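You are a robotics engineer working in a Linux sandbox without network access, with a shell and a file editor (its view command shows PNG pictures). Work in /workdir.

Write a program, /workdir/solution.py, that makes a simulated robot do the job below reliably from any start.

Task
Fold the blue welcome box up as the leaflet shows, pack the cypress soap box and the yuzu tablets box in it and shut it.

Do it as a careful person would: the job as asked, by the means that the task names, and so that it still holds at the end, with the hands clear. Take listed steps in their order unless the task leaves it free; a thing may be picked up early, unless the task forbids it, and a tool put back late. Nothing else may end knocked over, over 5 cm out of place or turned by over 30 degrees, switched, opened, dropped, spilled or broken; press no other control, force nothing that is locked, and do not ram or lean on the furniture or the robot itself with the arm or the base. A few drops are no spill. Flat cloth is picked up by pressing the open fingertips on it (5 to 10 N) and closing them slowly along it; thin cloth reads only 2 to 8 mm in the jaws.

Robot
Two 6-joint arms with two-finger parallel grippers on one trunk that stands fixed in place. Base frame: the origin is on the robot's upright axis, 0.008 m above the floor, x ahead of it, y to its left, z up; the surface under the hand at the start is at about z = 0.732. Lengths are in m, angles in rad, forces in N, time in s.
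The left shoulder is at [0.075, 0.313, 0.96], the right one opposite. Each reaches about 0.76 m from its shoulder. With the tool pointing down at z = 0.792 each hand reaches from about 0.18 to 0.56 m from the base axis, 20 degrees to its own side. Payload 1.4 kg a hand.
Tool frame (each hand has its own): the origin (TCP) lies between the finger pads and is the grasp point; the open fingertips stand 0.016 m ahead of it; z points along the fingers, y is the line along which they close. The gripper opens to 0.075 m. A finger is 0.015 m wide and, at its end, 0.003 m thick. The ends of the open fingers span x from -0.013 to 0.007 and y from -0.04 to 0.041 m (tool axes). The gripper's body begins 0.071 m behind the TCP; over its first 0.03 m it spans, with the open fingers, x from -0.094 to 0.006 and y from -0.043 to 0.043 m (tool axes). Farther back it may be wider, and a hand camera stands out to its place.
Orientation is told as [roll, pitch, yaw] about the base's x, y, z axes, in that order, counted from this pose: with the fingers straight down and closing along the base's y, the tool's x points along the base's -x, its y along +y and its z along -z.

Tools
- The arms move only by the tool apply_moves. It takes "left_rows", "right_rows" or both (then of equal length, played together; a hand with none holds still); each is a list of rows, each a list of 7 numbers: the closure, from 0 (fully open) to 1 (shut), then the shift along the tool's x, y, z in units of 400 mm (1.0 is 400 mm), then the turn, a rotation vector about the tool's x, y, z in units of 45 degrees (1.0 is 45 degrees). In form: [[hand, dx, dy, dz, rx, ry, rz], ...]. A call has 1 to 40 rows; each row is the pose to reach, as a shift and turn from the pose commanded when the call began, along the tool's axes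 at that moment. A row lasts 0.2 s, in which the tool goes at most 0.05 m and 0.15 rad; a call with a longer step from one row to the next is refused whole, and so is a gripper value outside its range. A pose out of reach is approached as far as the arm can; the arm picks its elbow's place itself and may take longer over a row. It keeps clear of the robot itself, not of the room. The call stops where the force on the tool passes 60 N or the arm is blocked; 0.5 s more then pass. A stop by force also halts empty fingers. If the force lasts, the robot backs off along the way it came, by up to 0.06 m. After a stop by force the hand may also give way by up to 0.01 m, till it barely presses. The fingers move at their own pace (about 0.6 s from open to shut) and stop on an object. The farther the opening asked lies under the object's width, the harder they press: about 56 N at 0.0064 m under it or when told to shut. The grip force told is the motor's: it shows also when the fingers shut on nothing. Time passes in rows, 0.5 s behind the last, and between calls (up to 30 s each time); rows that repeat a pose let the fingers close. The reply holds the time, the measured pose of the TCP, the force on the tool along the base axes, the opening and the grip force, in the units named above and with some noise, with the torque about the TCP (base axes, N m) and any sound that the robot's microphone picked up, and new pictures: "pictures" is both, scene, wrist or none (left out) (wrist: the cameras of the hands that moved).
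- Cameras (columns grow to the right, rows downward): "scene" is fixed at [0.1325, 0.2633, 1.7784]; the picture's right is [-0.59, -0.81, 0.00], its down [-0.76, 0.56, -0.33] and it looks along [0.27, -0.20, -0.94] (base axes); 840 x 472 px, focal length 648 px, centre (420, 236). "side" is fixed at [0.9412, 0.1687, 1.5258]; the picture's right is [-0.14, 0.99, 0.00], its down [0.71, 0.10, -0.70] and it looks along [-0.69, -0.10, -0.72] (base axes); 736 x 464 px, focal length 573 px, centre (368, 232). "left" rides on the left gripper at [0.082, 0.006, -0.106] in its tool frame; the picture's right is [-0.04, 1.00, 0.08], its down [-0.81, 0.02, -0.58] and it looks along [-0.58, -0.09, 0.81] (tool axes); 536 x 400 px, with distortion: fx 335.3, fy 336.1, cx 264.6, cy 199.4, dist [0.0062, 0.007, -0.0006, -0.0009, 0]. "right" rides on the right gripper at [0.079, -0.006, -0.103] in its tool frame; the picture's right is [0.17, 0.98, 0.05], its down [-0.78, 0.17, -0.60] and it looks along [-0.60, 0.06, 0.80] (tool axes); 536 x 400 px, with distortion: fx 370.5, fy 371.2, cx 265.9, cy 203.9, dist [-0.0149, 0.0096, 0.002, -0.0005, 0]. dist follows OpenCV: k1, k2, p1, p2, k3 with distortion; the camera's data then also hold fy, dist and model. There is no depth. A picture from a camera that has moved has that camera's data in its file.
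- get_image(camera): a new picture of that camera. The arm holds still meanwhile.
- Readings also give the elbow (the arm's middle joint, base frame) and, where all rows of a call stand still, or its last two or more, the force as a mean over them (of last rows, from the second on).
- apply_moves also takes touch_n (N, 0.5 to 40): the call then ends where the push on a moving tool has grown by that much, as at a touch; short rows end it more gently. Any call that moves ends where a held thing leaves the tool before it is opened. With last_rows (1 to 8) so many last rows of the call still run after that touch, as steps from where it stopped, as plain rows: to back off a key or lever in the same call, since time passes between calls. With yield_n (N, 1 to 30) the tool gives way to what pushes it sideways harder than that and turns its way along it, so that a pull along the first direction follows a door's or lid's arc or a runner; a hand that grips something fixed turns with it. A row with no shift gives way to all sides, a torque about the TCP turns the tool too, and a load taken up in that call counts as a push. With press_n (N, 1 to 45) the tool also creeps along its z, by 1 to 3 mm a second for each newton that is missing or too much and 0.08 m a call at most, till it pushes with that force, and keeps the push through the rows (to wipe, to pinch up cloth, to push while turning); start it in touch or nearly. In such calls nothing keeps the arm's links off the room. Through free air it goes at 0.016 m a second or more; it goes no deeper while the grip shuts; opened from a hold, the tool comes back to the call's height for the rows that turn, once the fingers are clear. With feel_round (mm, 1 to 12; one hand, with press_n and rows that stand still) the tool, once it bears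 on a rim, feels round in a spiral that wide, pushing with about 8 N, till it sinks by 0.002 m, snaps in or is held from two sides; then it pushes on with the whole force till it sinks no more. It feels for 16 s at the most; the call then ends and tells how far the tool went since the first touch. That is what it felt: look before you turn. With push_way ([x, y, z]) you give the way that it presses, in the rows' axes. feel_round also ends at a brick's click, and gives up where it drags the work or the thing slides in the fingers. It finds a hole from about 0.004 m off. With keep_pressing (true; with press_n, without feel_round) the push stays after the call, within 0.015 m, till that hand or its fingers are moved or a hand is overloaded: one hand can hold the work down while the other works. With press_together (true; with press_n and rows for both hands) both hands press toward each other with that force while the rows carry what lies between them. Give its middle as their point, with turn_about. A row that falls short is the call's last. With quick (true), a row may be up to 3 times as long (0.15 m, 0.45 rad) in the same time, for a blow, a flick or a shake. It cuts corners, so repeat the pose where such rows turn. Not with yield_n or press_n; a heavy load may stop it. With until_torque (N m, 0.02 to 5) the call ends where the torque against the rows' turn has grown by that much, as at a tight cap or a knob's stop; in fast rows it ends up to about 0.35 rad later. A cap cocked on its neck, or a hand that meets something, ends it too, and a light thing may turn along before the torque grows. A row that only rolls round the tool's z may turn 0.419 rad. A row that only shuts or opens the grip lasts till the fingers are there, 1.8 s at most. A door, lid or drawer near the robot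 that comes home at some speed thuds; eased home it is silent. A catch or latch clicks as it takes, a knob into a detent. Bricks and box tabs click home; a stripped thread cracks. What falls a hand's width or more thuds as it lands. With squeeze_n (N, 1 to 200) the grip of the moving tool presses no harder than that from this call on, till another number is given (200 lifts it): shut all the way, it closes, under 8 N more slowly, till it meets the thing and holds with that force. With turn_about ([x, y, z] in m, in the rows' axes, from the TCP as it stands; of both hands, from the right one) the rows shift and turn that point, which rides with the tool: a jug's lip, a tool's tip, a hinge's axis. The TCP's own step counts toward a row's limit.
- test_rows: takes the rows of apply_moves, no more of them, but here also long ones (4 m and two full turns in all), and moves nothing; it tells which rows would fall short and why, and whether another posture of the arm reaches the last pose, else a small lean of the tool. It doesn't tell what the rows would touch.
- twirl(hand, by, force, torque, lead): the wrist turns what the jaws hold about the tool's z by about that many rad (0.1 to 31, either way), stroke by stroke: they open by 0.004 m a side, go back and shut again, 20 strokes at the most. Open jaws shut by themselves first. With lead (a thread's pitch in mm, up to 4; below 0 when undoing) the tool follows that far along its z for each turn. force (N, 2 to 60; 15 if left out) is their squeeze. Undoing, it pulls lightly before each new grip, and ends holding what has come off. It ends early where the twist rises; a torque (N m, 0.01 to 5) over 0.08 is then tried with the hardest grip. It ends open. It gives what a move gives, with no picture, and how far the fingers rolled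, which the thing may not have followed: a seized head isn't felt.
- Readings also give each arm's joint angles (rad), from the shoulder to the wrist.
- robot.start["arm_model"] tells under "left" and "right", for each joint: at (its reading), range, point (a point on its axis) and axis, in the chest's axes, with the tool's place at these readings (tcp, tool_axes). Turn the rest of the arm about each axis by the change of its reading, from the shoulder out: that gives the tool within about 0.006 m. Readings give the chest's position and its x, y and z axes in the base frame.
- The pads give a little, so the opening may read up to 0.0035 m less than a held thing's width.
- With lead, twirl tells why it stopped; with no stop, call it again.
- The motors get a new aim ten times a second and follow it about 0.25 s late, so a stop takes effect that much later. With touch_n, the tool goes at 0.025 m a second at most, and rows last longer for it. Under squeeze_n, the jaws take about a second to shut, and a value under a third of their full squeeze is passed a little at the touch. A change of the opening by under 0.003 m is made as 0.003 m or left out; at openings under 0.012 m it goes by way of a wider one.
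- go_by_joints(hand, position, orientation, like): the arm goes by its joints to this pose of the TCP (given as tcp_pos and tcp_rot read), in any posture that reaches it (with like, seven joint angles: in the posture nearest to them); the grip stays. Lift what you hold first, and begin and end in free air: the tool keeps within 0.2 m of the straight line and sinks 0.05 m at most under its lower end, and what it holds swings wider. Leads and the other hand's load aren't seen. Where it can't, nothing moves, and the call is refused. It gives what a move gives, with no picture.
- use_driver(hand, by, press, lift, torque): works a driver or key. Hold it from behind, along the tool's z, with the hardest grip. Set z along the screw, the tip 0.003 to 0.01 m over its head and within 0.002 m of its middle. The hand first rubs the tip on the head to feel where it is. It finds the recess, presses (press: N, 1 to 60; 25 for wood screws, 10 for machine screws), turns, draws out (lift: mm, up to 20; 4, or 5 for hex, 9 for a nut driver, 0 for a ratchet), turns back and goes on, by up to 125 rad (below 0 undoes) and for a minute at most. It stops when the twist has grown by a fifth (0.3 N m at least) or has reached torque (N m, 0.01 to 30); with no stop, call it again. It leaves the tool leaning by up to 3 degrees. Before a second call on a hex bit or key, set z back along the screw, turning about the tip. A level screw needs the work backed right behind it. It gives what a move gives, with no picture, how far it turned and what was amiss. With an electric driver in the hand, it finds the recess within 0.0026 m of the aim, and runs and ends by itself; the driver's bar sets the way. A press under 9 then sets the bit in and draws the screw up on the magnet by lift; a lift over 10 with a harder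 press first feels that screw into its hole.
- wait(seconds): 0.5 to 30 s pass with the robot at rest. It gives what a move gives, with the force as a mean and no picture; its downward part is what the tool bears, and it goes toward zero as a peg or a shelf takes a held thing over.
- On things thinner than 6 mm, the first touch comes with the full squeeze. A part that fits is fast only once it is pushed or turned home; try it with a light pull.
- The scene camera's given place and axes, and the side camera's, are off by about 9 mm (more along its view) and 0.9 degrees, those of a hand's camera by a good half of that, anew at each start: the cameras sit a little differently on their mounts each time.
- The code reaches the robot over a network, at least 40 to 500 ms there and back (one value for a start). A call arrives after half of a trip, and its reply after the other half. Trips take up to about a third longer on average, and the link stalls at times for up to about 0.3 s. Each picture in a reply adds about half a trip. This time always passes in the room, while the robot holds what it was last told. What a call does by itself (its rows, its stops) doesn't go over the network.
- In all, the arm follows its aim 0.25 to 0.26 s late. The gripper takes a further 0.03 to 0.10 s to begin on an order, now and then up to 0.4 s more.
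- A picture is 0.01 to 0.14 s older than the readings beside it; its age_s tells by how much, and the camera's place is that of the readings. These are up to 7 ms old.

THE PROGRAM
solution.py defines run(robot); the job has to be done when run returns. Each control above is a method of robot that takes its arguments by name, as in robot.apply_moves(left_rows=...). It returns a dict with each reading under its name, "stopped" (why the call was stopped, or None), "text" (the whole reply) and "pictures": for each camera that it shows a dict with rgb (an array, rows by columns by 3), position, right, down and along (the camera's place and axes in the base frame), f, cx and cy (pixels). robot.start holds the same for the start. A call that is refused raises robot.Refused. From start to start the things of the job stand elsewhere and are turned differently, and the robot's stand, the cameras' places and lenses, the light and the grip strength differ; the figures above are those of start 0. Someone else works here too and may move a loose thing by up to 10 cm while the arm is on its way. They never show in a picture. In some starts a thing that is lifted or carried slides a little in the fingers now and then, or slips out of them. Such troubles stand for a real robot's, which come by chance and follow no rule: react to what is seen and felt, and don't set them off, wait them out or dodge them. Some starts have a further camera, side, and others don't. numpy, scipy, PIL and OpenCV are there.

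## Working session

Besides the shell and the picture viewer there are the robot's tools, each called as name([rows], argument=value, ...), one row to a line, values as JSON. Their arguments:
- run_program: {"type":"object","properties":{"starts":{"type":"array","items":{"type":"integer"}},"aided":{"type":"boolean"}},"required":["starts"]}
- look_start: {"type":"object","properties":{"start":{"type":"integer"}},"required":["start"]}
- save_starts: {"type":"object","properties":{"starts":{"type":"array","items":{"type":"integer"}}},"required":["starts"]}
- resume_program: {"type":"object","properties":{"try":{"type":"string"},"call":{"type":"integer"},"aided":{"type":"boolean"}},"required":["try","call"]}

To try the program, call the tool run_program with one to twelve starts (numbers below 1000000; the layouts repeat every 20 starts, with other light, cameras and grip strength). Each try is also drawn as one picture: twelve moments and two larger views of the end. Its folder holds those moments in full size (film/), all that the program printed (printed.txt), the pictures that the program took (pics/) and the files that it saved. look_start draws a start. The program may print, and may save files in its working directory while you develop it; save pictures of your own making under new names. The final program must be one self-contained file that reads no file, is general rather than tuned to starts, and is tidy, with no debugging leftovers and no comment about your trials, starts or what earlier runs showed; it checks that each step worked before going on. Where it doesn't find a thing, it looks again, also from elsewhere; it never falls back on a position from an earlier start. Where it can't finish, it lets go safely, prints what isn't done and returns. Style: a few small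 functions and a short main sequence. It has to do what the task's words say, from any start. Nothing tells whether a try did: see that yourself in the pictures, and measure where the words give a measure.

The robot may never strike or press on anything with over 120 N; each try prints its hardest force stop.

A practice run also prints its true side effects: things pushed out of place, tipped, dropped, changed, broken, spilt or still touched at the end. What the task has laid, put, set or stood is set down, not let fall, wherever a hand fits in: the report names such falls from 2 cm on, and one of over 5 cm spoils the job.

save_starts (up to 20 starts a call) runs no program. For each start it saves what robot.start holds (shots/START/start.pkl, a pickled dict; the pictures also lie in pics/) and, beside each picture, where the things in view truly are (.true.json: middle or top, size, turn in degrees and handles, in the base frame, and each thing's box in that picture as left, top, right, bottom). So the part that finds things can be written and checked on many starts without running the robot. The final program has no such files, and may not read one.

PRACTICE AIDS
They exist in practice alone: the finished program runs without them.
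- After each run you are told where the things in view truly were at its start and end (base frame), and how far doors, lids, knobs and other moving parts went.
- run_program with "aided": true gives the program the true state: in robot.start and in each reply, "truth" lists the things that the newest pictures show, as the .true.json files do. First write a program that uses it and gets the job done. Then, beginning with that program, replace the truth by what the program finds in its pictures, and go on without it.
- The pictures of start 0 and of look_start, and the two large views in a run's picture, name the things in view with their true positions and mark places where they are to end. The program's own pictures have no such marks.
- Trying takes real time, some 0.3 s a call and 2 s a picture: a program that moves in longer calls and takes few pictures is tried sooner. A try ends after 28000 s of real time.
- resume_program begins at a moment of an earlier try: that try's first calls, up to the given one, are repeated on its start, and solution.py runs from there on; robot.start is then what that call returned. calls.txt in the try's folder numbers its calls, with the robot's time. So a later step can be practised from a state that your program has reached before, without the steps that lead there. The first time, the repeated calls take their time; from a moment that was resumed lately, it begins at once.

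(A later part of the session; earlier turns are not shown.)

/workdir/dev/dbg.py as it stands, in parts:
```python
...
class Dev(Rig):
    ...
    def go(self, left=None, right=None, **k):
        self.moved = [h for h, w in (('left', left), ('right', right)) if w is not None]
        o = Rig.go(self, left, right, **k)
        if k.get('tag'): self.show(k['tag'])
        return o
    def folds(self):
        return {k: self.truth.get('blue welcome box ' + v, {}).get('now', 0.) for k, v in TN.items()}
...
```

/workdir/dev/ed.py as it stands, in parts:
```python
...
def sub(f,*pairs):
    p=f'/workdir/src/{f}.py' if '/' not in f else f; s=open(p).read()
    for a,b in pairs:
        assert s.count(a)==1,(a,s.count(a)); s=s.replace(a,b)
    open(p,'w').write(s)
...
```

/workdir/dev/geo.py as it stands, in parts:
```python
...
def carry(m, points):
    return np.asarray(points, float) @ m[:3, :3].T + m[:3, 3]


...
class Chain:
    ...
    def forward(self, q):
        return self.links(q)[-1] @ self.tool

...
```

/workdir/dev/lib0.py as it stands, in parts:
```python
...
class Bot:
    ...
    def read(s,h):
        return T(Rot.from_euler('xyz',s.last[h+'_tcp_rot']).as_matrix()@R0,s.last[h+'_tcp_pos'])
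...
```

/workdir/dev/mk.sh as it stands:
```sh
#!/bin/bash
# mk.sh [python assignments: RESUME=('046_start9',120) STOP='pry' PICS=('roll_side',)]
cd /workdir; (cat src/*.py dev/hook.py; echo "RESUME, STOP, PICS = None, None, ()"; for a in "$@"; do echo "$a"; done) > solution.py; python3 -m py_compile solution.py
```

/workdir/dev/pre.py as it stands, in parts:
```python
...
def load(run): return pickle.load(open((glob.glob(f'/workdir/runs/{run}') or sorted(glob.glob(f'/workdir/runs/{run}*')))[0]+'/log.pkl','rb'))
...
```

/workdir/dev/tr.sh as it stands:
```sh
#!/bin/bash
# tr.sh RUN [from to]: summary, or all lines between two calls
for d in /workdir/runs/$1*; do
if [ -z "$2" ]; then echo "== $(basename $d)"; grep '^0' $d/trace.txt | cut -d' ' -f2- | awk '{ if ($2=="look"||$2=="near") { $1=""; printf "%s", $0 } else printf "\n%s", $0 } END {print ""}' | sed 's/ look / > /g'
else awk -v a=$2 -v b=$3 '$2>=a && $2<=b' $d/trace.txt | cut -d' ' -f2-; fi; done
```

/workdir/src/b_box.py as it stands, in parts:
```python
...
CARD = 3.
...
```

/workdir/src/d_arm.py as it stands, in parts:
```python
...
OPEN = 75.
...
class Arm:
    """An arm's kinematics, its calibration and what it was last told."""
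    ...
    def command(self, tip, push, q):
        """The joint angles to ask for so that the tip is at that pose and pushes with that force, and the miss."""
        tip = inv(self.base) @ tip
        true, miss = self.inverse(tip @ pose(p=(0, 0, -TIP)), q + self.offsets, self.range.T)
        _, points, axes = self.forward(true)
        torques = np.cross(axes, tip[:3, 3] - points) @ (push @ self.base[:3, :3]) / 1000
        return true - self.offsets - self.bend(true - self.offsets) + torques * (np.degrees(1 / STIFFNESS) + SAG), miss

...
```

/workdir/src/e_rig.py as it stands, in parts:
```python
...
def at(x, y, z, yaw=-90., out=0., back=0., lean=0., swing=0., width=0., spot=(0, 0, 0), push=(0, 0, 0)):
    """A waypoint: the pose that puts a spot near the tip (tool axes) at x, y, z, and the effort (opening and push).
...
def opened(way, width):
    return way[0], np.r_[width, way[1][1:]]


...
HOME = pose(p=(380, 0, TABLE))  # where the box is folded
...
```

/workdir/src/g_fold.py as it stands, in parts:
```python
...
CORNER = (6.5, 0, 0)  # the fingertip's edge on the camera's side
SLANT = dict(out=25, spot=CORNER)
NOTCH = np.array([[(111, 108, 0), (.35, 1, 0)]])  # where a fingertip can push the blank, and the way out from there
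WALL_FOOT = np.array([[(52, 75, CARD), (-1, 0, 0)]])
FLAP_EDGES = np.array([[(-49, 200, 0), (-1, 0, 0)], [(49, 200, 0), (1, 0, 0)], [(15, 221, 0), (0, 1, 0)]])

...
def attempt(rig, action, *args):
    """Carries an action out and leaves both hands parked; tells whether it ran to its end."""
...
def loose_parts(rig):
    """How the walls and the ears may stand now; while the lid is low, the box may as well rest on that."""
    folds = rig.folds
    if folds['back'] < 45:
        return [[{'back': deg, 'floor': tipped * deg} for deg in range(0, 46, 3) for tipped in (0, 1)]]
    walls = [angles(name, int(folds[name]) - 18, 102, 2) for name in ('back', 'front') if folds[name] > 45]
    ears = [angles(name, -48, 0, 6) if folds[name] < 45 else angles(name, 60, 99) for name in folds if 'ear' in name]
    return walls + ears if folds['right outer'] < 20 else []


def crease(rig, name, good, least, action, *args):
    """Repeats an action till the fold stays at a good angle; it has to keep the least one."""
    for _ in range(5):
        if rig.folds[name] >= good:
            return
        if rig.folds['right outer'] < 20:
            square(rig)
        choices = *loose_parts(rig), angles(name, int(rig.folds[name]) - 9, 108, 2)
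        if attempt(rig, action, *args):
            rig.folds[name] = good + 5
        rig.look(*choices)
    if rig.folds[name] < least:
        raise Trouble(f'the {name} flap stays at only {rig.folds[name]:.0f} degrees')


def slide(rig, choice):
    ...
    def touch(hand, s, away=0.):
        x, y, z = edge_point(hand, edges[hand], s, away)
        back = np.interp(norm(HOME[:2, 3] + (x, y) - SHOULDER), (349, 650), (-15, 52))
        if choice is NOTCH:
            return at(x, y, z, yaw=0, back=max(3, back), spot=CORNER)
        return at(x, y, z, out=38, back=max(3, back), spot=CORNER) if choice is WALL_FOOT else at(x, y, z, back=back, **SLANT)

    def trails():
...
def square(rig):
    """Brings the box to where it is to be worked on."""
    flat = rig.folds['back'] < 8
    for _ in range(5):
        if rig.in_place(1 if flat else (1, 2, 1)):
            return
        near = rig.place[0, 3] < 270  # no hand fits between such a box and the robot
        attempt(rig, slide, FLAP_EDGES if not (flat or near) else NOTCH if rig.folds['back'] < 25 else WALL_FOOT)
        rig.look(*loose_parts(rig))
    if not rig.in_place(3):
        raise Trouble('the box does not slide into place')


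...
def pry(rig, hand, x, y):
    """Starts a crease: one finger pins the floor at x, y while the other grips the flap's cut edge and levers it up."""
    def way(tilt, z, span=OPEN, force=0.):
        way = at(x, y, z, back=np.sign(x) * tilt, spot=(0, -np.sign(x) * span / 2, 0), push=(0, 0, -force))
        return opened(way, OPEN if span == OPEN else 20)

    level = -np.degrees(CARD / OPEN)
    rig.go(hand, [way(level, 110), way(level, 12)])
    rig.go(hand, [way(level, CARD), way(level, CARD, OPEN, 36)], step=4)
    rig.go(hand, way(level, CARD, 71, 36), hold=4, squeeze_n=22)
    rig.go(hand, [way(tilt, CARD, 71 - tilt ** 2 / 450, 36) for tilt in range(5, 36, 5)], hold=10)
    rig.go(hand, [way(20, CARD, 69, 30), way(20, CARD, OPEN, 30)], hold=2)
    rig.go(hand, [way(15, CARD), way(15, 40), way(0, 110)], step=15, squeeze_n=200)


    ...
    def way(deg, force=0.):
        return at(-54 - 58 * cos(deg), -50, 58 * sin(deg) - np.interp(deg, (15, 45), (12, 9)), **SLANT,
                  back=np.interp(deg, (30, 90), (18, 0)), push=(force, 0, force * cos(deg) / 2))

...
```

```bash
cd /workdir && bash dev/tr.sh 130_start414 | cut -c1-260 | tail -22; tail -60 runs/130_start414/trace.txt | cut -c3-170
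```

```text
2 blank 432,-68,-44
53 cal 0,0,0,-1,1,-2 m0,3,8 0,0,0,-1,2,3 m3,-3,-7 W-2,0,0
57   spot 1.20@598,392 e-1,0,0 | 0.90@503,-313 e0,1,-1
57 set_aside  near 0.34@503,-313 e0,1,-1 near 0.42@504,-314 e1,2,-1
70   c 246,-142,-135 z0 t0 y -187,442,-20 z0 t0
74   spot 1.21@506,-330 e-1,0,-1 | 1.20@598,392 e-1,0,0 > 426,-57,-44 e-1,0,0
78 slide  > 371,-54,-15 e0,0,0 back-0-0
113 slide  > 357,-6,-1 e0,0,0 back-0-0
135 pry left 36 104 > 355,-7,-1 e0,0,0 back11+0
145 pry left 36 104 > 348,-5,-3 e1,0,0 back18+0 lw14-1
155 fold_back left 94 > 348,-5,-3 e-1,0,0 back44+1
166 slide  > 380,-7,1 e-1,0,0 back44-3 lfe1+1 lbe1+0 rfe1+1 rbe0+1
181 pry right -38 45 > 380,-7,1 e0,0,0 front8-1 back41-0
191 pry right -38 45 > 383,-7,1 e0,0,0 front18-0 back41-0
201 fold_back left 142 > 383,-6,1 e0,1,0 back76-0
212 fold_front left > 383,-6,1 e0,1,0 front84+0 back76-1 lfe-1+0 lbe-1+0 rfe-1-0 rbe-1-0
233 press_wall left 1 > 383,-6,1 e0,1,0 front84+0 back85-0 lfe-1+0 lbe-6+0 rfe-1-0 rbe-6-0
253 fold_ear left back > 384,-7,1 e1,0,0 front79-0 > 384,-6,1 e0,0,0 front79-1 back76+0 lfe-1-0 lbe84+1 rfe-1-0 rbe-6-1
269 fold_ear left front > 384,-6,1 e1,0,0 > 384,-6,1 e0,0,0 front77-0 back76+0 lfe86-1 lbe84+0 rfe-1-1 rbe-6-1
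285 fold_ear right back > 384,-6,1 e0,0,0 > 383,-6,1 e0,0,0 front76+0 back76-0 lfe86-0 lbe84+0 rfe-1-0 rbe85+0
301 fold_ear right front > 384,-6,1 e0,0,0 > 383,-6,1 e0,1,0 front76+0 back76-0 lfe86+1 lbe84-0 rfe86-1 rbe85+1
317 roll_side right > 378,-9,1 e1,0,0 front88+0 > 377,-3,1 e-1,0,0 back85+1 ro29-0 rt2+0 ri1+1
257   look 384,-7,1 e1,0,0 front79-0
258 fold_ear+10 lbe=-3|| l 81,119,20 e5,2,5
259 fold_ear+11 back=76 lbe=146|| l 29,55,22 e-5,-5,2
260 fold_ear+12 lbe=84|| l -105,226,174 e0,1,-1
261 let_go+1 || r 1,82,121 e-1,0,-2
262 park+2 || l -104,224,175 e1,-1,0 r -106,224,173 e-1,-1,-2
266 park+2 || l 9,216,175 e-1,1,0 r 9,214,175 e-1,-1,0
269 park+2 || l -106,225,175 e-1,0,0 r -104,225,175 e1,0,0
269   look 384,-6,1 e0,0,0 front79-1 back76+0 lfe-1-0 lbe84+1 rfe-1-0 rbe-6-1
269 fold_ear left front
270 hold+3 || r 3,33,24 e0,2,0
271 hold+4 || r -6,40,2 e-9,8,-11
273   look 384,-6,1 e1,0,0 
274 fold_ear+10 || l -77,119,13 e0,1,0
275 fold_ear+11 front=77 lfe=149|| l -31,56,25 e4,-3,3
276 fold_ear+12 lfe=86|| l -103,226,175 e2,1,0
277 let_go+1 || r 2,81,121 e-1,-1,-1
278 park+2 || l -104,224,174 e1,-1,-1 r -104,225,174 e1,0,-1
282 park+2 || l 9,215,175 e-1,0,0 r 10,214,175 e0,-1,0
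285 park+2 || l -104,225,175 e1,0,0 r -104,225,175 e1,0,0
285   look 384,-6,1 e0,0,0 front77-0 back76+0 lfe86-1 lbe84+0 rfe-1-1 rbe-6-1
285 fold_ear right back
286 hold+3 || l 2,34,23 e-1,3,0
287 hold+4 || l -7,41,-0 e-10,9,-13
289   look 384,-6,1 e0,0,0 
290 fold_ear+10 || r 89,120,21 e11,3,8
291 fold_ear+11 lid=-0 rbe=148|| r 31,54,24 e-5,-6,2
292 fold_ear+12 rbe=85|| r -103,225,175 e2,0,0
293 let_go+1 || l 2,83,120 e-1,1,-3
294 park+2 || l -105,224,174 e0,-1,-1 r -104,225,175 e1,0,0
298 park+2 || l 9,215,176 e-1,0,1 r 9,216,175 e-1,1,0
301 park+2 || l -104,225,176 e1,0,1 r -104,224,174 e1,-1,-1
301   look 383,-6,1 e0,0,0 front76+0 back76-0 lfe86-0 lbe84+0 rfe-1-0 rbe85+0
301 fold_ear right front
302 hold+3 || l 3,33,24 e-1,2,1
303 hold+4 || l -7,40,-0 e-10,9,-13
305   look 384,-6,1 e0,0,0 
306 fold_ear+10 || r -78,119,12 e0,1,0
307 fold_ear+11 rfe=150|| r -31,56,26 e6,-4,4
308 fold_ear+12 rfe=86|| r -103,224,175 e2,-1,0
309 let_go+1 || l 1,84,119 e-2,2,-3
310 park+2 || l -106,225,175 e-1,0,0 r -104,225,175 e1,0,0
314 park+2 || l 9,214,176 e-1,-1,1 r 10,215,175 e0,0,0
317 park+2 || l -104,225,175 e1,0,0 r -103,225,175 e2,0,0
317   look 383,-6,1 e0,1,0 front76+0 back76-0 lfe86+1 lbe84-0 rfe86-1 rbe85+1
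317 roll_side right
318 grip_front+3 || l -65,46,25 e-2,1,0
319 grip_front+4 front=87|box -8,-2,0| l -61,45,26 e1,0,1 w2
320 grip_front+5 |box -6,-3,0| l -56,46,26 e-3,1,1 w2
321 grip_front+9 |box -6,-3,0| l -57,47,24 e-4,2,-1 w2
323   look 378,-9,1 e1,0,0 front88+0
324 lift_side+3 floor=16 front=72|box -2,4,0| l -51,51,57 e-4,3,-4 w2 r -15,243,10 e2,1,1
325 lift_side+4 |box -2,5,0| r -16,205,7 e1,2,-2
326 lift_side+5 floor=0 front=89 ro=12 rt=8 ri=8|box -1,6,0| l -54,54,23 e-6,6,-2 w2 r -15,197,33 e2,3,-1
327 lift_side+6 ro=66|box -1,6,0| r -16,148,87 e1,1,0
328 lift_side+7 rt=2 ri=1|box -1,6,0| r -17,214,120 e0,0,-3
329 roll_side+8 floor=2 front=91 back=91 lid=4 rw=6|box -1,6,0| r 40,99,130 e6,1,1
330 roll_side+9 floor=0 front=89 back=85 lid=2 rw=2|box 0,6,0| r 120,210,136 e0,0,1
331 roll_side+10 ro=29|box 0,6,0| r -103,226,174 e2,1,-1
333   look 377,-3,1 e-1,0,0 back85+1 ro29-0 rt2+0 ri1+1
```

```bash
cd /workdir && bash dev/tr.sh 130_start414 135 166 | cut -c1-170; grep -o "lw=[-0-9]*" runs/130_start414/trace.txt | tr '\n' ' '; cat src/b_box.py
```

```text
135   look 357,-6,-1 e0,0,0 back-0-0
135 pry left 36 104
136 pry+7 || l 74,104,14 e0,0,3
137 pry+8 || l 67,107,-9 e-6,3,-11
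138 pry+9 || l 67,106,-9 e-5,2,-11 w70
139 pry+10 back=10|| l 48,108,-1 e-16,4,-24
140 pry+11 || l 73,106,7 e2,2,-9
141 pry+12 || l 73,104,110 e0,0,0
142 park+2 || l -104,224,175 e1,-1,0 r -103,225,174 e2,0,-1
145   look 355,-7,-1 e0,0,0 back11+0
145 pry left 36 104
146 pry+7 || l 74,104,13 e0,0,2
147 pry+8 back=7|| l 67,107,-9 e-7,3,-11
148 pry+9 back=10|| l 66,107,-9 e-5,3,-11 w68
149 pry+10 back=49|box -4,-1,0| l 63,106,8 e-1,2,-15 w50
150 pry+11 back=19 lid=-7 lw=33|box -7,1,-2| l 71,108,7 e0,4,-9 w72
151 pry+12 lid=-2 lw=14|box -8,1,-2| l 74,104,112 e0,0,2
152 park+2 |box -8,1,-2| l -104,226,175 e1,1,0 r -103,225,174 e2,0,-1
155   look 348,-5,-3 e1,0,0 back18+0 lw14-1
155 fold_back left 94
156 hold+3 || r 3,164,20 e3,-1,2
157 hold+4 || r -6,169,1 e-6,4,-6
158 fold_back+7 || l 202,100,24 e13,2,6
159 fold_back+8 lid=8 lw=21|| l 45,99,128 e3,1,-2
160 fold_back+9 back=44 lid=1 lw=15|| l 175,100,67 e-1,2,1
161 fold_back+10 || l -103,224,175 e2,-1,0
162 let_go+1 || r -1,216,115 e-1,1,-2
163 park+2 || l -107,225,174 e-2,0,-1 r -105,225,174 e0,0,-1
166   look 348,-5,-3 e-1,0,0 back44+1
166 slide 
lw=33 lw=14 lw=21 lw=15 lw=25 lw=15 

# ---------------------------------------------------------------- the box's shape

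CARD = 3.


def cut_blank():
    """name: (parent, a point on the crease, the crease's axis, outline) for each panel of the flat blank."""
    def both(half):
        return half + [(x, -y) for x, y in half[::-1]]

    tuck = [(209, 77.3), (238, 77.3), (246.5, 76), (254.5, 70.8), (259.6, 62.7), (260.9, 54)]
    ear = [(54.8, 90), (54.8, 134.7), (57.8, 137.7), (91.7, 137.7), (106, 113.2), (107.9, 90)]
    wing = [(111.2, 82.2), (117.6, 99.8), (128.1, 112.1), (140, 121.9), (155, 131.1), (185.9, 131.1), (202.4, 82.2)]
    panels = {'floor': (None, (0, 1, 0), both([(51.5, 93.2), (-51.5, 93.2)])),
              'front': ('floor', (0, 1, 0), both([(-51.5, 90), (-109.4, 90)])),
              'back': ('floor', (0, -1, 0), both([(51.5, 90), (109.5, 90)])),
              'lid': ('back', (0, -1, 0), both([(109.5, 82.2), (209, 82.2)])),
              'tuck': ('lid', (0, -1, 0), both(tuck))}
    for hand, s in SIDE.items():
        for name, parent, outline in (
                ('front ear', 'front', [(-x, y) for x, y in ear]), ('back ear', 'back', ear), ('wing', 'lid', wing),
                ('outer', 'floor', [(-52.8, 93.2), (-52.8, 151.4), (52.8, 151.4), (52.8, 93.2)]),
                ('top', hand + ' outer', [(-49, 151.4), (-49, 158.1), (49, 158.1), (49, 151.4)]),
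                ('inner', hand + ' top', [(-48.8, 158.1), (-46, 214.6), (46, 214.6), (48.8, 158.1)])):
            panels[f'{hand} {name}'] = (parent, (s, 0, 0), [(x, s * y) for x, y in outline])
    return {name: (parent, np.r_[outline[0], 0.], axis, np.c_[outline, np.zeros(len(outline))])
            for name, (parent, axis, outline) in panels.items()}


PANELS = cut_blank()


def card_surfaces():
    """The planes that bound the panels (plane, blue or not, panel) and points on their rims (point, tangent, panel)."""
    planes, rims = [], []
    for n, (name, (_, _, _, outline)) in enumerate(PANELS.items()):
        creases = [(p, axis) for other, (parent, p, axis, _) in PANELS.items() if name in (other, parent)]
        planes += [(0, 0, s, -CARD / 2, 1, n) for s in (1, -1)]
        for a, b in zip(outline, np.roll(outline, 1, 0)):
            along = (b - a) / norm(b - a)
            out = np.cross(along, (0, 0, 1))
            out *= np.sign(out @ (a - outline.mean(0)))
            planes.append((*out, -out @ a, any(norm(np.cross([a - p, b - p], axis)) < .1 for p, axis in creases), n))
            rims += [(*p[:2], s * CARD / 2, *along, n) for s in (1, -1)
                     for p in np.linspace(a, b, int(norm(b - a) / 5) + 2)[1:-1]]
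    planes, rims = np.array(planes), np.array(rims)
    return planes[:, :4], planes[:, 4] > 0, planes[:, 5].astype(int), rims[:, :3], rims[:, 3:6], rims[:, 6].astype(int)


PLANES, PLANE_BLUE, PLANE_PANEL, RIM, RIM_ALONG, RIM_PANEL = card_surfaces()


def panel_poses(folds):
    """Each panel's pose in the box frame at these angles of the creases."""
    poses = {None: pose(p=(0, 0, CARD / 2))}
    for name, (parent, point, axis, _) in PANELS.items():
        poses[name] = poses[parent] @ about(point, axis, folds[name]) if folds.get(name) else poses[parent]
    return {name: poses[name] for name in PANELS}


def outlines(place, folds):
    return [carry(place @ m, PANELS[name][3]) for name, m in panel_poses(folds).items()]


def rim_points(folds, which, ahead=0.):
    m = np.array(list(panel_poses(folds).values()))[RIM_PANEL[which]]
    return np.einsum('nij,nj->ni', m[:, :3, :3], RIM[which] + ahead * RIM_ALONG[which]) + m[:, :3, 3]


def meets_blue(folds, eye, rays):
    """Whether each ray first meets a blue face of the card, and not a brown cut edge or nothing."""
    planes = np.einsum('ni,nij->nj', PLANES, inv(list(panel_poses(folds).values()))[PLANE_PANEL])
    slope = (planes[:, :3] @ rays.T).astype(np.float32) + 1e-9
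    depth = -(planes @ np.r_[eye, 1]).astype(np.float32)[:, None] / slope
    nearest, blue = np.full(len(rays), np.inf), np.zeros(len(rays), bool)
    for n in range(len(PANELS)):
        own = PLANE_PANEL == n
        entries = np.where(slope[own] < 0, depth[own], 0)
        entry = entries.max(0)
        hit = entry < np.minimum(nearest, np.where(slope[own] > 0, depth[own], np.inf).min(0))
        nearest[hit], blue[hit] = entry[hit], PLANE_BLUE[own][entries[:, hit].argmax(0)]
    return blue
```

```bash
cd /workdir && cat > dev/early.py <<'E'
# early.py minrun : first steps of all dev runs: x of the box at the first pry, results of pries, tipping in slides
import glob,re,sys
for d in sorted(glob.glob('/workdir/runs/*/trace.txt')):
    r=d.split('/')[-2]
    if not r[:3].isdigit() or int(r[:3])<int(sys.argv[1]): continue
    L=open(d).read().split('\n')
    if not any(' cal ' in l for l in L): continue
    o=[];cur=None
    for l in L:
        p=l.split()
        if len(p)<3: continue
        if p[0]=='0' and p[2] in('slide','pry','fold_back','fold_front'):
            if p[2]=='fold_front': break
            cur=[{'slide':'s','pry':'P' if 'left' in l else 'F','fold_back':'B'}[p[2]]]; o.append(cur)
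        elif cur and p[0]=='1':
            m=re.search(r'floor=(\d+)',l)
            if m and int(m[1])>8 and '^' not in cur: cur.append('^')
        elif cur and p[2]=='look':
            if cur[0]=='s': cur.append(p[3].split(',')[0])
            else:
                m=re.search((r'front' if cur[0]=='F' else 'back')+r'(-?\d+)',l); cur.append(m[1] if m else '?')
            m=re.search(r'floor(\d+)',l)
            if m and int(m[1])>8: cur.append('T')
            m=re.search(r'lw(\d+)',l)
            if m: cur.append('w'+m[1])
    print(r.replace('start',''),' '.join(''.join(c) for c in o))
E
python3 dev/early.py 98
```

```text
098_48 s299 s309 P19 s308 B45 s384 F16 B77
098_53 s271 P14 s^272T B43 s384 F8 s379 F19 B76
098_55 s282 P14 B41 s377 F9 F19 B77
098_59 s343 P19 B44 s383 F14 s378 B77
098_61 s324 P15 s324 B44 s371 F14 B76
098_62 s385 P18 B45 F17 s379 B77
098_63 s284 P10 P18 B44 s383 F7 F12 F21 B77
098_66 s269 P19 B43 s388 F14 s384 B77
098_70 s350 P16 B44 s381 F14 B77
098_71 s275 P7 P17 B44 s384 F11 F17 B77
098_72 s272 P7 P16 s^264T B40 s388 F7 F17 s379 B76
098_78 s328 P18 s328 B42 s384 F13 F18 s382 B76
105_104 s275 P16 B44 s388 F19 s381 B76
105_112 s272 P16 B44 s389 F16 B77
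105_113 s272 P17 B43 s387 F14 B76
105_114 s366 s354 P18 B44 s383 F16 B77
105_115 s286 P15 B44 s371 F13 F24 B77
105_116 s338 P^16T s^347 B44 s384 F11 F21 B77
105_117 s286 P15 B45 s381 F12 F24 B77
105_118 s338 P5 P16 B42 s380 F8 F17 B77
105_119 s348 P20 B41 s381 F17 B77
105_124 s276 P18 B45 s373 F14 B77
105_137 s286 P19 B40 s383 F18 B76
105_154 s424 s414 s408 s358 P17 B45 s377 F16 B77
111_111 s272 P17 B44 s386 F12 F18 s381 B77
111_212 s273 P17 B45 s^281T s^381 F14 B77
111_213 s267 P15 s^269T B44 s387 F11 F19 B77
111_218 s335 P17 B45 s381 F16 B77
111_224 s273 P17 B44 s387 F20 B77
111_231 s272 P15 B44 s387 F15 B77
111_300 P6 P16 B43 s386 F7 F18 B77
111_301 s327 P18 B44 s371 F14 B77
111_304 s277 P19 B44 s383 F16 B77
111_357 s285 P18 B45 s383 F17 B77
111_362 s377 P18 B44 s384 F12 F
114_301 s327 P19 B45 s371 F14 B77
114_303 s285 P18 s^286T B43 s385 F16 B76
114_305 s264 P16 B44 s386 F15 B77
114_307 s284 P11 P17 s^281T B44 s384 F11 F18 B77
114_308 s307 P16 s311 B44 s385 F14 B77
114_309 s326 P16 B44 s384 F14 B77
114_310 s355 P16 s353 B44 s384 F11 F19 s381 B76
114_314 s353 P17 B44 s383 F16 B77
114_315 s281 P17 B42 s378 F17 B77
114_316 s340 P17 s340 B43 s384 F14 B77
114_326 s267 P19 B41 s386 F20 B77
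114_362 s376 P18 B45 s383 F17 B76
118_302 s377 P6 P18 B45 F6 F8 F18 B77
118_303 s285 P17 s^286T B37 s385 F16 B76
118_306 s264 P18 B42 s^279T s^400T s^378T F15 B77
118_308 s309 P16 s311 B44 s385 F14 B77
118_310 s357 P16 s354 B43 s384 F11 F18 s380 B76
118_311 s272 P16 B44 s388 F14 B77
118_312 s257 s269 P16 B44 s388 F16 B76
118_313 s272 P17 B42 s387 F14 B77
118_317 s282 P15 B45 s383 F14 B76
118_318 s335 P17 B43 s382 F12 F18 B77
118_319 s346 P6 P18 B45 s380 F7 F17 B77
118_330 s343 s344 s347 P18 B42 s380 F13 F19 B77
120_400 P5 s274 P14 s^273T P^16 s248 s271 B42 s388 F6 s381 F6 F10 s380 F26 s380 B76
120_410 s343 P18 B45 s381 F13 F22 B77
125_104 s275 P17 B43 s387 F16 s379 B76
125_218 s336 P17 B45 s381 F16 B77
125_301 s328 P19 B44 s361 s379 F13 F20 B77
125_303 s285 P17 s^286T B42 s385 F17 B77
125_308 s305 P16 s311 B38 s385 F15 B76
125_362 s381 P18 B45 F16 B76
125_37 s286 P14 s^284T B43 s386 F15 B76
125_4 s278 P17 B44 s370 F14 B77
125_400 P5 s273 P^14T s273 P16 s^270T B41 s388 F0 F5 s382 F7 F10 s380 F20 s381 B76
125_410 s340 s341 P18 B44 s381 F13 F21 B77
125_49 s326 P16 s324 B44 s385 F14 s378 B76
125_59 s343 P18 s349 B41 s385 F14 s378 B77
128_301 s326 P18 B43 s372 F13 F19 B77
128_307 s284 P14 B36 s383 F14 B77
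128_308 s309 P16 s311 B43 s385 F14 B77
128_310 s353 P17 s344 B44 s383 F11 F19 s379 B76
128_314 s353 P17 B44 s383 F16 B77
128_362 s378 P18 B44 s384 F13 F19 s380 B77
128_37 s285 P15 s^284T B43 s384 F13 s381 B76
128_59 s350 P19 B45 s382 F15 s379 B77
130_413 s272 P6 P16 s^270T B43 s390 F0 F3 F5 s380 F7 s380 F9
130_414 s371 s357 P11 P18w14 B44 s380 F8 F18 B76
130_424 s276 P18 B43 s388 F14 s382 B77
130_425 s261 s266 P20 B45 s^316T
130_426 s266 P19 B45 s^365T
130_427 s290 P17 B41 s384 F13 F20 s379 B77
130_428 s307 P11 P20 s275 s275 s275 s275 s275
130_429 s320 P18 B45 s383 F15 B77
```

```bash
cd /workdir && cat > dev/pries.py <<'E'
# pries.py minrun left|right : end of the lever and release of every pry
import glob,re,sys
for d in sorted(glob.glob('/workdir/runs/*/trace.txt')):
    r=d.split('/')[-2]
    if not r[:3].isdigit() or int(r[:3])<int(sys.argv[1]): continue
    on=False;o=[]
    for l in open(d):
        p=l.split()
        if p[0]=='0' and p[2]=='pry': on=p[3]==sys.argv[2]; k=0; s=''
        elif on and p[2].startswith('pry+'):
            k+=1
            if k==4:
                g=lambda e,d='':(re.search(e,l) or [0,d])[1]
                s=f"{g(r'(?:back|front)=(\d+)')} w{g(r' w(\d+)')} e{g(r' e(\S+)')} b{g(r'box (\S+?)\|')}"
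            if k==5: s+=' b'+(re.search(r'box (\S+?)\|',l) or [0,''])[1]
        elif on and p[2]=='look':
            o.append(s+'>'+re.search(('front' if sys.argv[2]=='right' else 'back')+r'(-?\d+)',l)[1]); on=False
    if o: print(r.replace('start',''),' | '.join(o))
E
python3 dev/pries.py 118 left; echo; python3 dev/pries.py 118 right
```

```text
118_302 5 w e-25,5,-24 b b>6 | 46 w51 e0,2,-14 b b>18
118_303 44 w60 e-10,13,-8 b-15,13,-5 b-16,13,-4>17
118_306 44 w56 e-1,2,-9 b b>18
118_308 38 w51 e-8,15,-12 b-18,13,-3 b-18,13,-3>16
118_310 42 w56 e-8,16,-13 b-11,29,-4 b-12,27,-4>16
118_311 38 w51 e-5,-4,-13 b-6,-2,-1 b-6,-2,-1>16
118_312 38 w51 e-6,-1,-12 b-7,-3,0 b-8,-3,0>16
118_313 38 w51 e-3,2,-13 b-7,-2,0 b-7,-2,0>17
118_317 37 w51 e-3,2,-13 b-8,-2,1 b-8,-2,0>15
118_318 38 w51 e-8,-5,-15 b-7,-2,0 b-8,-2,0>17
118_319 6 w e-23,6,-22 b b>6 | 46 w51 e1,2,-12 b b>18
118_330 45 w59 e-7,-5,-14 b b>18
120_400 5 w e-22,31,-19 b-9,32,-4 b-7,29,-3>5 | 36 w52 e-17,28,-12 b-36,35,-6 b-35,35,-6>14 | 40 w51 e-15,21,-11 b-31,25,-6 b-43,38,-16>16
120_410 40 w51 e-1,-7,-14 b b>18
125_104 43 w61 e-14,10,-10 b-17,8,-3 b-17,8,-3>17
125_218 38 w51 e-7,-5,-16 b-7,-2,1 b-7,-2,0>17
125_301 41 w53 e-3,3,-13 b-4,0,0 b-5,0,0>19
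125_303 40 w53 e-7,13,-9 b-16,13,-4 b-16,12,-4>17
125_308 38 w51 e-9,14,-12 b-20,13,-3 b-20,13,-3>16
125_362 39 w51 e-4,3,-14 b-7,0,-1 b-7,0,-1>18
125_37 36 w51 e-11,13,-13 b-25,16,-4 b-25,16,-4>14
125_4 40 w53 e1,2,-12 b b>17
125_400 5 w e-22,28,-19 b-9,31,-5 b-4,29,-4>5 | 37 w51 e-15,26,-12 b-34,32,-7 b-32,30,-5>14 | 41 w51 e-13,20,-11 b-29,27,-6 b-28,26,-6>16
125_410 40 w51 e-1,-6,-14 b b>18
125_49 38 w54 e-13,11,-15 b-19,15,-4 b-19,14,-3>16
125_59 48 w66 e-15,14,-7 b-13,10,-4 b-10,11,-4>18
128_301 41 w53 e-3,4,-13 b-4,-1,0 b-5,-1,0>18
128_307 38 w51 e0,1,-11 b-3,0,0 b-4,0,0>14
128_308 37 w51 e-9,14,-12 b-20,12,-3 b-19,12,-3>16
128_310 40 w54 e-5,15,-14 b-11,28,-4 b-12,26,-4>17
128_314 39 w51 e-3,3,-14 b-5,-2,0 b-5,-1,0>17
128_362 40 w51 e-2,2,-14 b-5,0,-1 b-6,0,-2>18
128_37 36 w51 e-9,13,-13 b-21,15,-3 b-21,15,-3>15
128_59 50 w65 e-13,12,-8 b-6,8,-3 b-3,8,-3>19
130_413 6 w e-21,17,-21 b-3,14,-1 b-1,14,-1>6 | 41 w51 e-12,10,-12 b-23,11,-3 b-26,13,-5>16
130_414 10 w e-16,4,-24 b b>11 | 49 w50 e-1,2,-15 b-4,-1,0 b-7,1,-2>18
130_424 43 w56 e0,3,-11 b b>18
130_425 50 w65 e-6,8,-5 b b>20
130_426 48 w63 e-5,4,-7 b b>19
130_427 39 w51 e-5,2,-11 b-9,-2,1 b-10,-1,0>17
130_428 11 w e-14,6,-20 b b>11 | 49 w50 e-3,3,-12 b-9,0,-2 b-21,7,-9>20
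130_429 40 w51 e0,-3,-15 b b>18

118_302 4 w e2,2,-17 b b>6 | 6 w e3,4,-17 b b>8 | 46 w54 e-8,2,-6 b b>18
118_303 16 w e-14,20,-17 b-25,-22,0 b-33,-32,-1>16
118_306 40 w54 e-11,2,-6 b-3,1,0 b-3,1,0>15
118_308 14 w e-32,36,-14 b-48,-39,-1 b-53,-44,0>14
118_310 11 w e-28,38,-15 b-41,-41,-3 b-52,-50,-2>11 | 48 w54 e-21,26,-5 b-14,-30,-2 b-22,-47,-5>18
118_311 14 w e4,4,-18 b-9,-3,0 b-9,-3,0>14
118_312 16 w e7,3,-17 b-3,-2,1 b-3,-2,1>16
118_313 14 w e12,0,-20 b-8,-1,1 b-8,-1,1>14
118_317 14 w e4,3,-18 b-5,0,1 b-5,0,1>14
118_318 13 w e6,2,-16 b4,1,1 b4,0,1>12 | 49 w53 e-5,1,-6 b3,0,0 b3,0,0>18
118_319 6 w e4,1,-17 b b>7 | 46 w53 e-7,2,-6 b b>17
118_330 36 w54 e-10,1,-7 b b>13 | 50 w54 e-10,2,-8 b b>19
120_400 5 w e-24,31,-16 b-29,-30,1 b-41,-42,1>6 |  w e-28,35,-16 b-33,-38,-1 b-36,-45,-2>6 | 10 w e-28,32,-14 b-37,-33,-2 b-40,-42,-2>10 | 53 w52 e-19,25,-4 b-10,-29,-2 b-20,-39,-4>26
120_410 37 w54 e-11,3,-7 b b>13 | 52 w52 e-10,3,-8 b-3,1,0 b-3,1,0>22
125_104 41 w60 e-1,0,-9 b b-2,-14,0>16
125_218 16 w e10,3,-16 b b>16
125_301 12 w e2,4,-16 b b>13 | 52 w52 e-5,1,-7 b b>20
125_303 17 w e-11,18,-17 b-23,-18,0 b-33,-28,-1>17
125_308 15 w e-32,36,-13 b-45,-38,-1 b-54,-45,-1>15
125_362 18 w e4,4,-17 b b>16
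125_37 15 w e-7,15,-17 b-20,-15,2 b-36,-31,1>15
125_4 39 w54 e-6,1,-8 b b>14
125_400  w e-19,29,-16 b-29,-34,-1 b-47,-49,-1>0 | 5 w e-20,30,-15 b-28,-33,-1 b-40,-47,-2>5 | 7 w e-27,30,-15 b-35,-32,-1 b-41,-41,-2>7 | 10 w e-26,31,-14 b-31,-34,0 b-35,-42,0>10 | 52 w53 e-21,27,-4 b-12,-28,-3 b-22,-39,-4>20
125_410 37 w54 e-11,3,-8 b-3,0,0 b-3,0,0>13 | 51 w53 e-10,3,-8 b-3,1,0 b-3,0,0>21
125_49 37 w54 e-6,3,-8 b b-10,-24,-2>14
125_59 15 w e-24,26,-15 b-28,-33,-4 b-29,-44,-5>14
128_301 37 w53 e-3,0,-6 b5,0,0 b5,0,0>13 | 51 w52 e-3,0,-7 b4,0,0 b4,0,0>19
128_307 39 w54 e-10,2,-6 b b>14
128_308 14 w e-30,34,-14 b-44,-37,-1 b-50,-42,-1>14
128_310 11 w e-31,39,-15 b-46,-44,-2 b-54,-51,-1>11 | 48 w54 e-23,27,-5 b-17,-30,-3 b-20,-43,-5>19
128_314 16 w e9,0,-17 b-3,0,0 b-3,0,0>16
128_362 38 w54 e-6,4,-7 b3,-1,0 b3,-1,0>13 | 52 w52 e-5,2,-8 b4,1,0 b4,1,0>19
128_37 37 w54 e-4,4,-8 b3,-2,1 b-10,-28,-2>13
128_59 40 w54 e-11,15,-6 b-4,-15,0 b-8,-28,-2>15
130_413  w e-6,15,-18 b-23,-18,1 b-34,-30,0>0 | 3 w e-11,18,-17 b-26,-20,0 b-34,-29,-1>3 | 5 w e-14,20,-17 b-27,-21,0 b-31,-28,-1>5 | 7 w e-9,14,-17 b-24,-17,0 b-31,-27,-1>7 |  w e-12,17,-17 b-22,-19,0 b-26,-25,0>9
130_414 8 w e9,1,-17 b b>8 | 46 w54 e-5,1,-6 b b>18
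130_424 37 w53 e-5,3,-9 b b>14
130_427 13 w e-20,20,-16 b-25,-24,-3 b-25,-24,-3>13 | 52 w53 e-4,4,-7 b3,1,0 b3,1,0>20
130_429 39 w54 e-9,0,-7 b b>15
```

```bash
cd /workdir && cat dev/pre.py; cat > /tmp/q.py <<'E'
exec(open('/workdir/dev/pre.py').read())
S=pickle.load(open('/workdir/runs/130_start425/states.pkl','rb')); s=pickle.loads(S[126])
a=Arm.__new__(Arm); vars(a).update(s['arms']['left']); print(a.range)
for y in (165,200,235):
  for x in (165,180,195,210):
    o=[]
    for out in (25,40):
      for back in (-15,-25,-35,-45):
        tip=HOME@at(x-380,y,0,back=back,out=out,spot=CORNER)[0]
        q,miss=a.command(tip,np.zeros(3),np.array([0.,40,80,50,90,0]))
        parts = carry(a.forward(q)[0], [(-44, 0, -78), (90, 0, -118)])
        beam = np.hypot(parts[:, 0] - 145, np.maximum(parts[:, 2] - 880, 0)) - (79, 55)
        m=np.minimum(q-a.range[:,0],a.range[:,1]-q)
        o.append(f"{back}:b{beam.min():.0f} j{m.argmin()}={m.min()-miss:.0f}")
      o.append('|')
    print(x,y,' '.join(o))
E
python3 /tmp/q.py
```

```text
import json,glob,pickle,time,sys,os
os.environ.setdefault('OMP_NUM_THREADS','1'); os.environ.setdefault('OPENBLAS_NUM_THREADS','1')
for _f in sorted(glob.glob('/workdir/src/*.py')): exec(compile(open(_f).read(),_f,'exec'))
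np.set_printoptions(precision=1,suppress=True,linewidth=200)
def shot(k):
    T={}
    for f in glob.glob(f'/workdir/shots/{k}/pics/*.true.json'):
        d=json.load(open(f)); d=d if isinstance(d,list) else d.get('things',d)
        for t in d: T[t['name']]=t
    return pickle.load(open(f'/workdir/shots/{k}/start.pkl','rb')),T
def tplace(T):
    b=T['blue welcome box']; return pose(rz(b['yaw']+90),1000*np.array(b['centre'])-[0,0,1.5])
def xyw(m): return np.r_[m[:2,3],to_vec(m[:3,:3])[2]]
def short(k): return ''.join(w[0] for w in k.split()) if ' ' in k else k
def ints(v): return ','.join(str(int(round(x))) for x in v)
def grid(O,n,path='/workdir/v/m.png'):
    O=list(O)
    while len(O)%n: O.append(O[0]*0)
    cv2.imwrite(path,np.vstack([np.hstack(O[i:i+n]) for i in range(0,len(O),n)]))
def overlay(v,place,folds,size=(480,400),box=None,reach=3,text=''):
    cam=inv(place)@v.camera; which,uv,n=v.borders(cam,folds); w2,uv2,_=v.edges(cam,folds,reach)
    if box is None:
        allp=uv if len(uv)>10 else np.array([(0,0),v.blue.shape[::-1]]); lo,hi=allp.min(0)-12,allp.max(0)+12
    else: lo,hi=np.array(box[:2]),np.array(box[2:])
    s=min(np.array(size)/(hi-lo)); M=np.array([[s,0,-s*lo[0]],[0,s,-s*lo[1]]])
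    im=cv2.warpAffine((255*(v.pic['rgb'][...,::-1]/255.)**.65).astype(np.uint8),M,size,flags=cv2.INTER_CUBIC)
    for p in uv: cv2.circle(im,tuple(np.round((p-lo)*s).astype(int).tolist()),1,(0,0,255),-1)
    for p in uv2: cv2.circle(im,tuple(np.round((p-lo)*s).astype(int).tolist()),1,(0,255,0),-1)
    cv2.putText(im,text,(3,14),0,.5,(0,255,255),1)
    return im
def load(run): return pickle.load(open((glob.glob(f'/workdir/runs/{run}') or sorted(glob.glob(f'/workdir/runs/{run}*')))[0]+'/log.pkl','rb'))
def looks(run):
    L=load(run)['log']
    for i,e in enumerate(L):
        if e['kind']=='look':
            j=max(k for k in range(i) if L[k].get('cam')=='scene')
            yield e,[View(p['pic'],p['camera']) for p in L[j:i] if p['kind']=='pic']
def runpic(f):
    d=json.load(open(f[:-4]+'.json')); d['rgb']=cv2.imread(f)[...,::-1].copy(); return d
[[-148.  173.]
 [ -88.  118.]
 [  24.  175.]
 [ -88.   88.]
 [   2.  178.]
 [-118.  118.]]
165 165 -15:b-32 j2=19 -25:b-15 j2=28 -35:b1 j2=38 -45:b16 j3=41 | -15:b-33 j2=12 -25:b-22 j2=22 -35:b-14 j2=32 -45:b-7 j4=38 |
180 165 -15:b-17 j2=23 -25:b-0 j2=32 -35:b16 j2=42 -45:b31 j3=38 | -15:b-18 j2=16 -25:b-7 j2=26 -35:b1 j2=36 -45:b8 j4=39 |
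195 165 -15:b-2 j2=26 -25:b15 j2=36 -35:b31 j2=46 -45:b46 j3=35 | -15:b-3 j2=20 -25:b8 j2=30 -35:b16 j2=40 -45:b23 j4=39 |
210 165 -15:b13 j2=29 -25:b30 j2=39 -35:b46 j3=45 -45:b61 j3=32 | -15:b12 j2=24 -25:b23 j2=34 -35:b31 j4=41 -45:b38 j3=37 |
165 200 -15:b-33 j2=17 -25:b-16 j2=26 -35:b0 j2=36 -45:b15 j3=38 | -15:b-35 j2=13 -25:b-23 j2=23 -35:b-15 j2=33 -45:b-8 j5=35 |
180 200 -15:b-19 j2=20 -25:b-1 j2=30 -35:b15 j2=40 -45:b30 j3=35 | -15:b-20 j2=17 -25:b-8 j2=27 -35:b-0 j5=36 -45:b8 j5=35 |
195 200 -15:b-4 j2=24 -25:b14 j2=34 -35:b30 j2=44 -45:b45 j3=33 | -15:b-5 j2=21 -25:b7 j2=31 -35:b15 j5=36 -45:b23 j5=34 |
210 200 -15:b11 j2=27 -25:b29 j2=38 -35:b45 j3=42 -45:b60 j3=30 | -15:b11 j2=24 -25:b22 j2=34 -35:b30 j5=35 -45:b38 j3=32 |
165 235 -15:b-35 j2=16 -25:b-17 j2=26 -35:b-1 j2=35 -45:b14 j3=36 | -15:b-35 j2=16 -25:b-24 j2=25 -35:b-16 j5=26 -45:b-8 j5=27 |
180 235 -15:b-20 j2=19 -25:b-2 j2=29 -35:b14 j5=38 -45:b29 j3=33 | -15:b-20 j2=20 -25:b-9 j5=26 -35:b-1 j5=26 -45:b7 j5=27 |
195 235 -15:b-5 j2=23 -25:b13 j2=33 -35:b30 j5=37 -45:b44 j3=30 | -15:b-5 j2=23 -25:b6 j5=26 -35:b14 j5=26 -45:b22 j5=27 |
210 235 -15:b11 j2=27 -25:b28 j2=37 -35:b45 j5=37 -45:b59 j3=27 | -15:b10 j5=25 -25:b21 j5=26 -35:b29 j5=27 -45:b37 j5=27 |
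```

```bash
cd /workdir && cat dev/ed.py && cat > /tmp/e.py <<'E'
exec(open('/workdir/dev/ed.py').read())
sub('g_fold',
 ("WALL_FOOT = np.array([[(52, 75, CARD), (-1, 0, 0)]])\n", ""),
 ("""        return at(x, y, z, out=38, back=max(3, back), spot=CORNER) if choice is WALL_FOOT else at(x, y, z, back=back, **SLANT)
""", """        return at(x, y, z, back=back - np.interp(HOME[0, 3] + x, (170, 215), (27, 0)), **SLANT)  # clear of the stand
"""),
 ("""        near = rig.place[0, 3] < 270  # no hand fits between such a box and the robot
        attempt(rig, slide, FLAP_EDGES if not (flat or near) else NOTCH if rig.folds['back'] < 25 else WALL_FOOT)
""", """        near = rig.place[0, 3] - 200 * abs(rig.place[1, 0]) < 260  # a hand hardly fits between such a box and the stand
        attempt(rig, slide, NOTCH if flat or near and rig.folds['back'] < 25 else FLAP_EDGES)
"""),
 ("""    if folds['back'] < 45:
        return [[{'back': deg, 'floor': tipped * deg} for deg in range(0, 46, 3) for tipped in (0, 1)]]
""", """    if folds['back'] < 55:
        return [[{'back': deg, 'floor': tipped * deg} for deg in range(0, 55, 3) for tipped in (0, 1)]]
"""),
 ("""    for _ in range(5):
        if rig.folds[name] >= good:""", """    for _ in range(12 if action is pry else 5):  # a finger that slips off a flat edge gains only a little each time
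        if rig.folds[name] >= good:"""),
 ("""    rig.go(hand, [way(20, CARD, 69, 30), way(20, CARD, OPEN, 30)], hold=2)
    rig.go(hand, [way(15, CARD), way(15, 40), way(0, 110)], step=15, squeeze_n=200)
""", """    loose = min(OPEN, rig.arms[hand].width + 8)  # jaws that open wide would catch the lid's wing
    rig.go(hand, [way(27, CARD, 69, 30), opened(way(27, CARD, 69, 30), loose)], hold=4)
    rig.go(hand, [opened(way(27, z, 69), loose) for z in (CARD, 40)] + [way(0, 110)], step=15, squeeze_n=200)
"""))
E
python3 /tmp/e.py; grep -n "WALL_FOOT" src/*; grep -n "def track_box" -A48 src/c_see.py; ls runs/*/log.pkl | wc -l
```

```text
import re
def sub(f,*pairs):
    p=f'/workdir/src/{f}.py' if '/' not in f else f; s=open(p).read()
    for a,b in pairs:
        assert s.count(a)==1,(a,s.count(a)); s=s.replace(a,b)
    open(p,'w').write(s)
def fn(f,name,new):
    p=f'/workdir/src/{f}.py'; s=open(p).read()
    m=re.search(r'^( *)def '+name+r'\([^\n]*\n(?:\1 [^\n]*\n|\n(?=\1 ))*',s,re.M)
    open(p,'w').write(s[:m.start()]+new.lstrip('\n')+(s[m.end():] if new else s[m.end():].lstrip('\n')))
160:def track_box(views, place, folds, choices):
161-    """The box's place and folds now, from what they were; each of the choices lists what some folds may have become."""
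162-    def refine(place, folds):
163-        for _ in range(2):
164-            for choice in choices:
165-                folds = max(({**folds, **change} for change in choice),
166-                            key=lambda f: sum(view.support(place, f) for view in views))
167-            place, folds, count = fit_box(views, place, folds, free)
168-        return place, folds, count
169-
170-    named = {name for choice in choices for name in choice[0]}
171-    free = [name for name in folds if name in named or folds['left outer'] < 82]  # rolled sides make the tray rigid
172-    guesses = [place, search_box(views[0], place, folds, 130, range(-40, 41, 2))[0]]
173-    if np.less(gap(*guesses), (5, 2.5)).all():
174-        guesses.pop()
175-    return max((refine(guess, folds) for guess in guesses), key=lambda fit: fit[2])
103
```

```bash
cd /workdir && bash dev/mk.sh "STOP='fold_front'"; tail -12 dev/hook.py
```

```text
            if D.step == 0:
                if D.truth: D.W = rig.place @ inv(tbox())
                say('cal ' + ' '.join(f'{ints(a.offsets)} m{ints(a.mount[:3, 3])}' for a in rig.arms.values()) + (f' W{ints(xyw(inv(HOME) @ D.W @ HOME))}' if D.truth else '')); snapshot(rig)
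        say('DONE')
    except Trouble as e: say(f'FAILED {e}')
    except SystemExit: say('STOP')
    except Exception: say('CRASH ' + traceback.format_exc()[-700:].replace('\n', ' // '))
    finally:
        print(D.lines[-1][2], round(time.time() - D.t0), 's')
        pickle.dump(D.states, open('states.pkl', 'wb'))
        pickle.dump(dict(log=D.log, arms={h: dict(vars(a), told=None) for h, a in D.rig.arms.items()}), open('log.pkl', 'wb'))
FIX, ONCE, FINE, DO = {}, False, (), None
```

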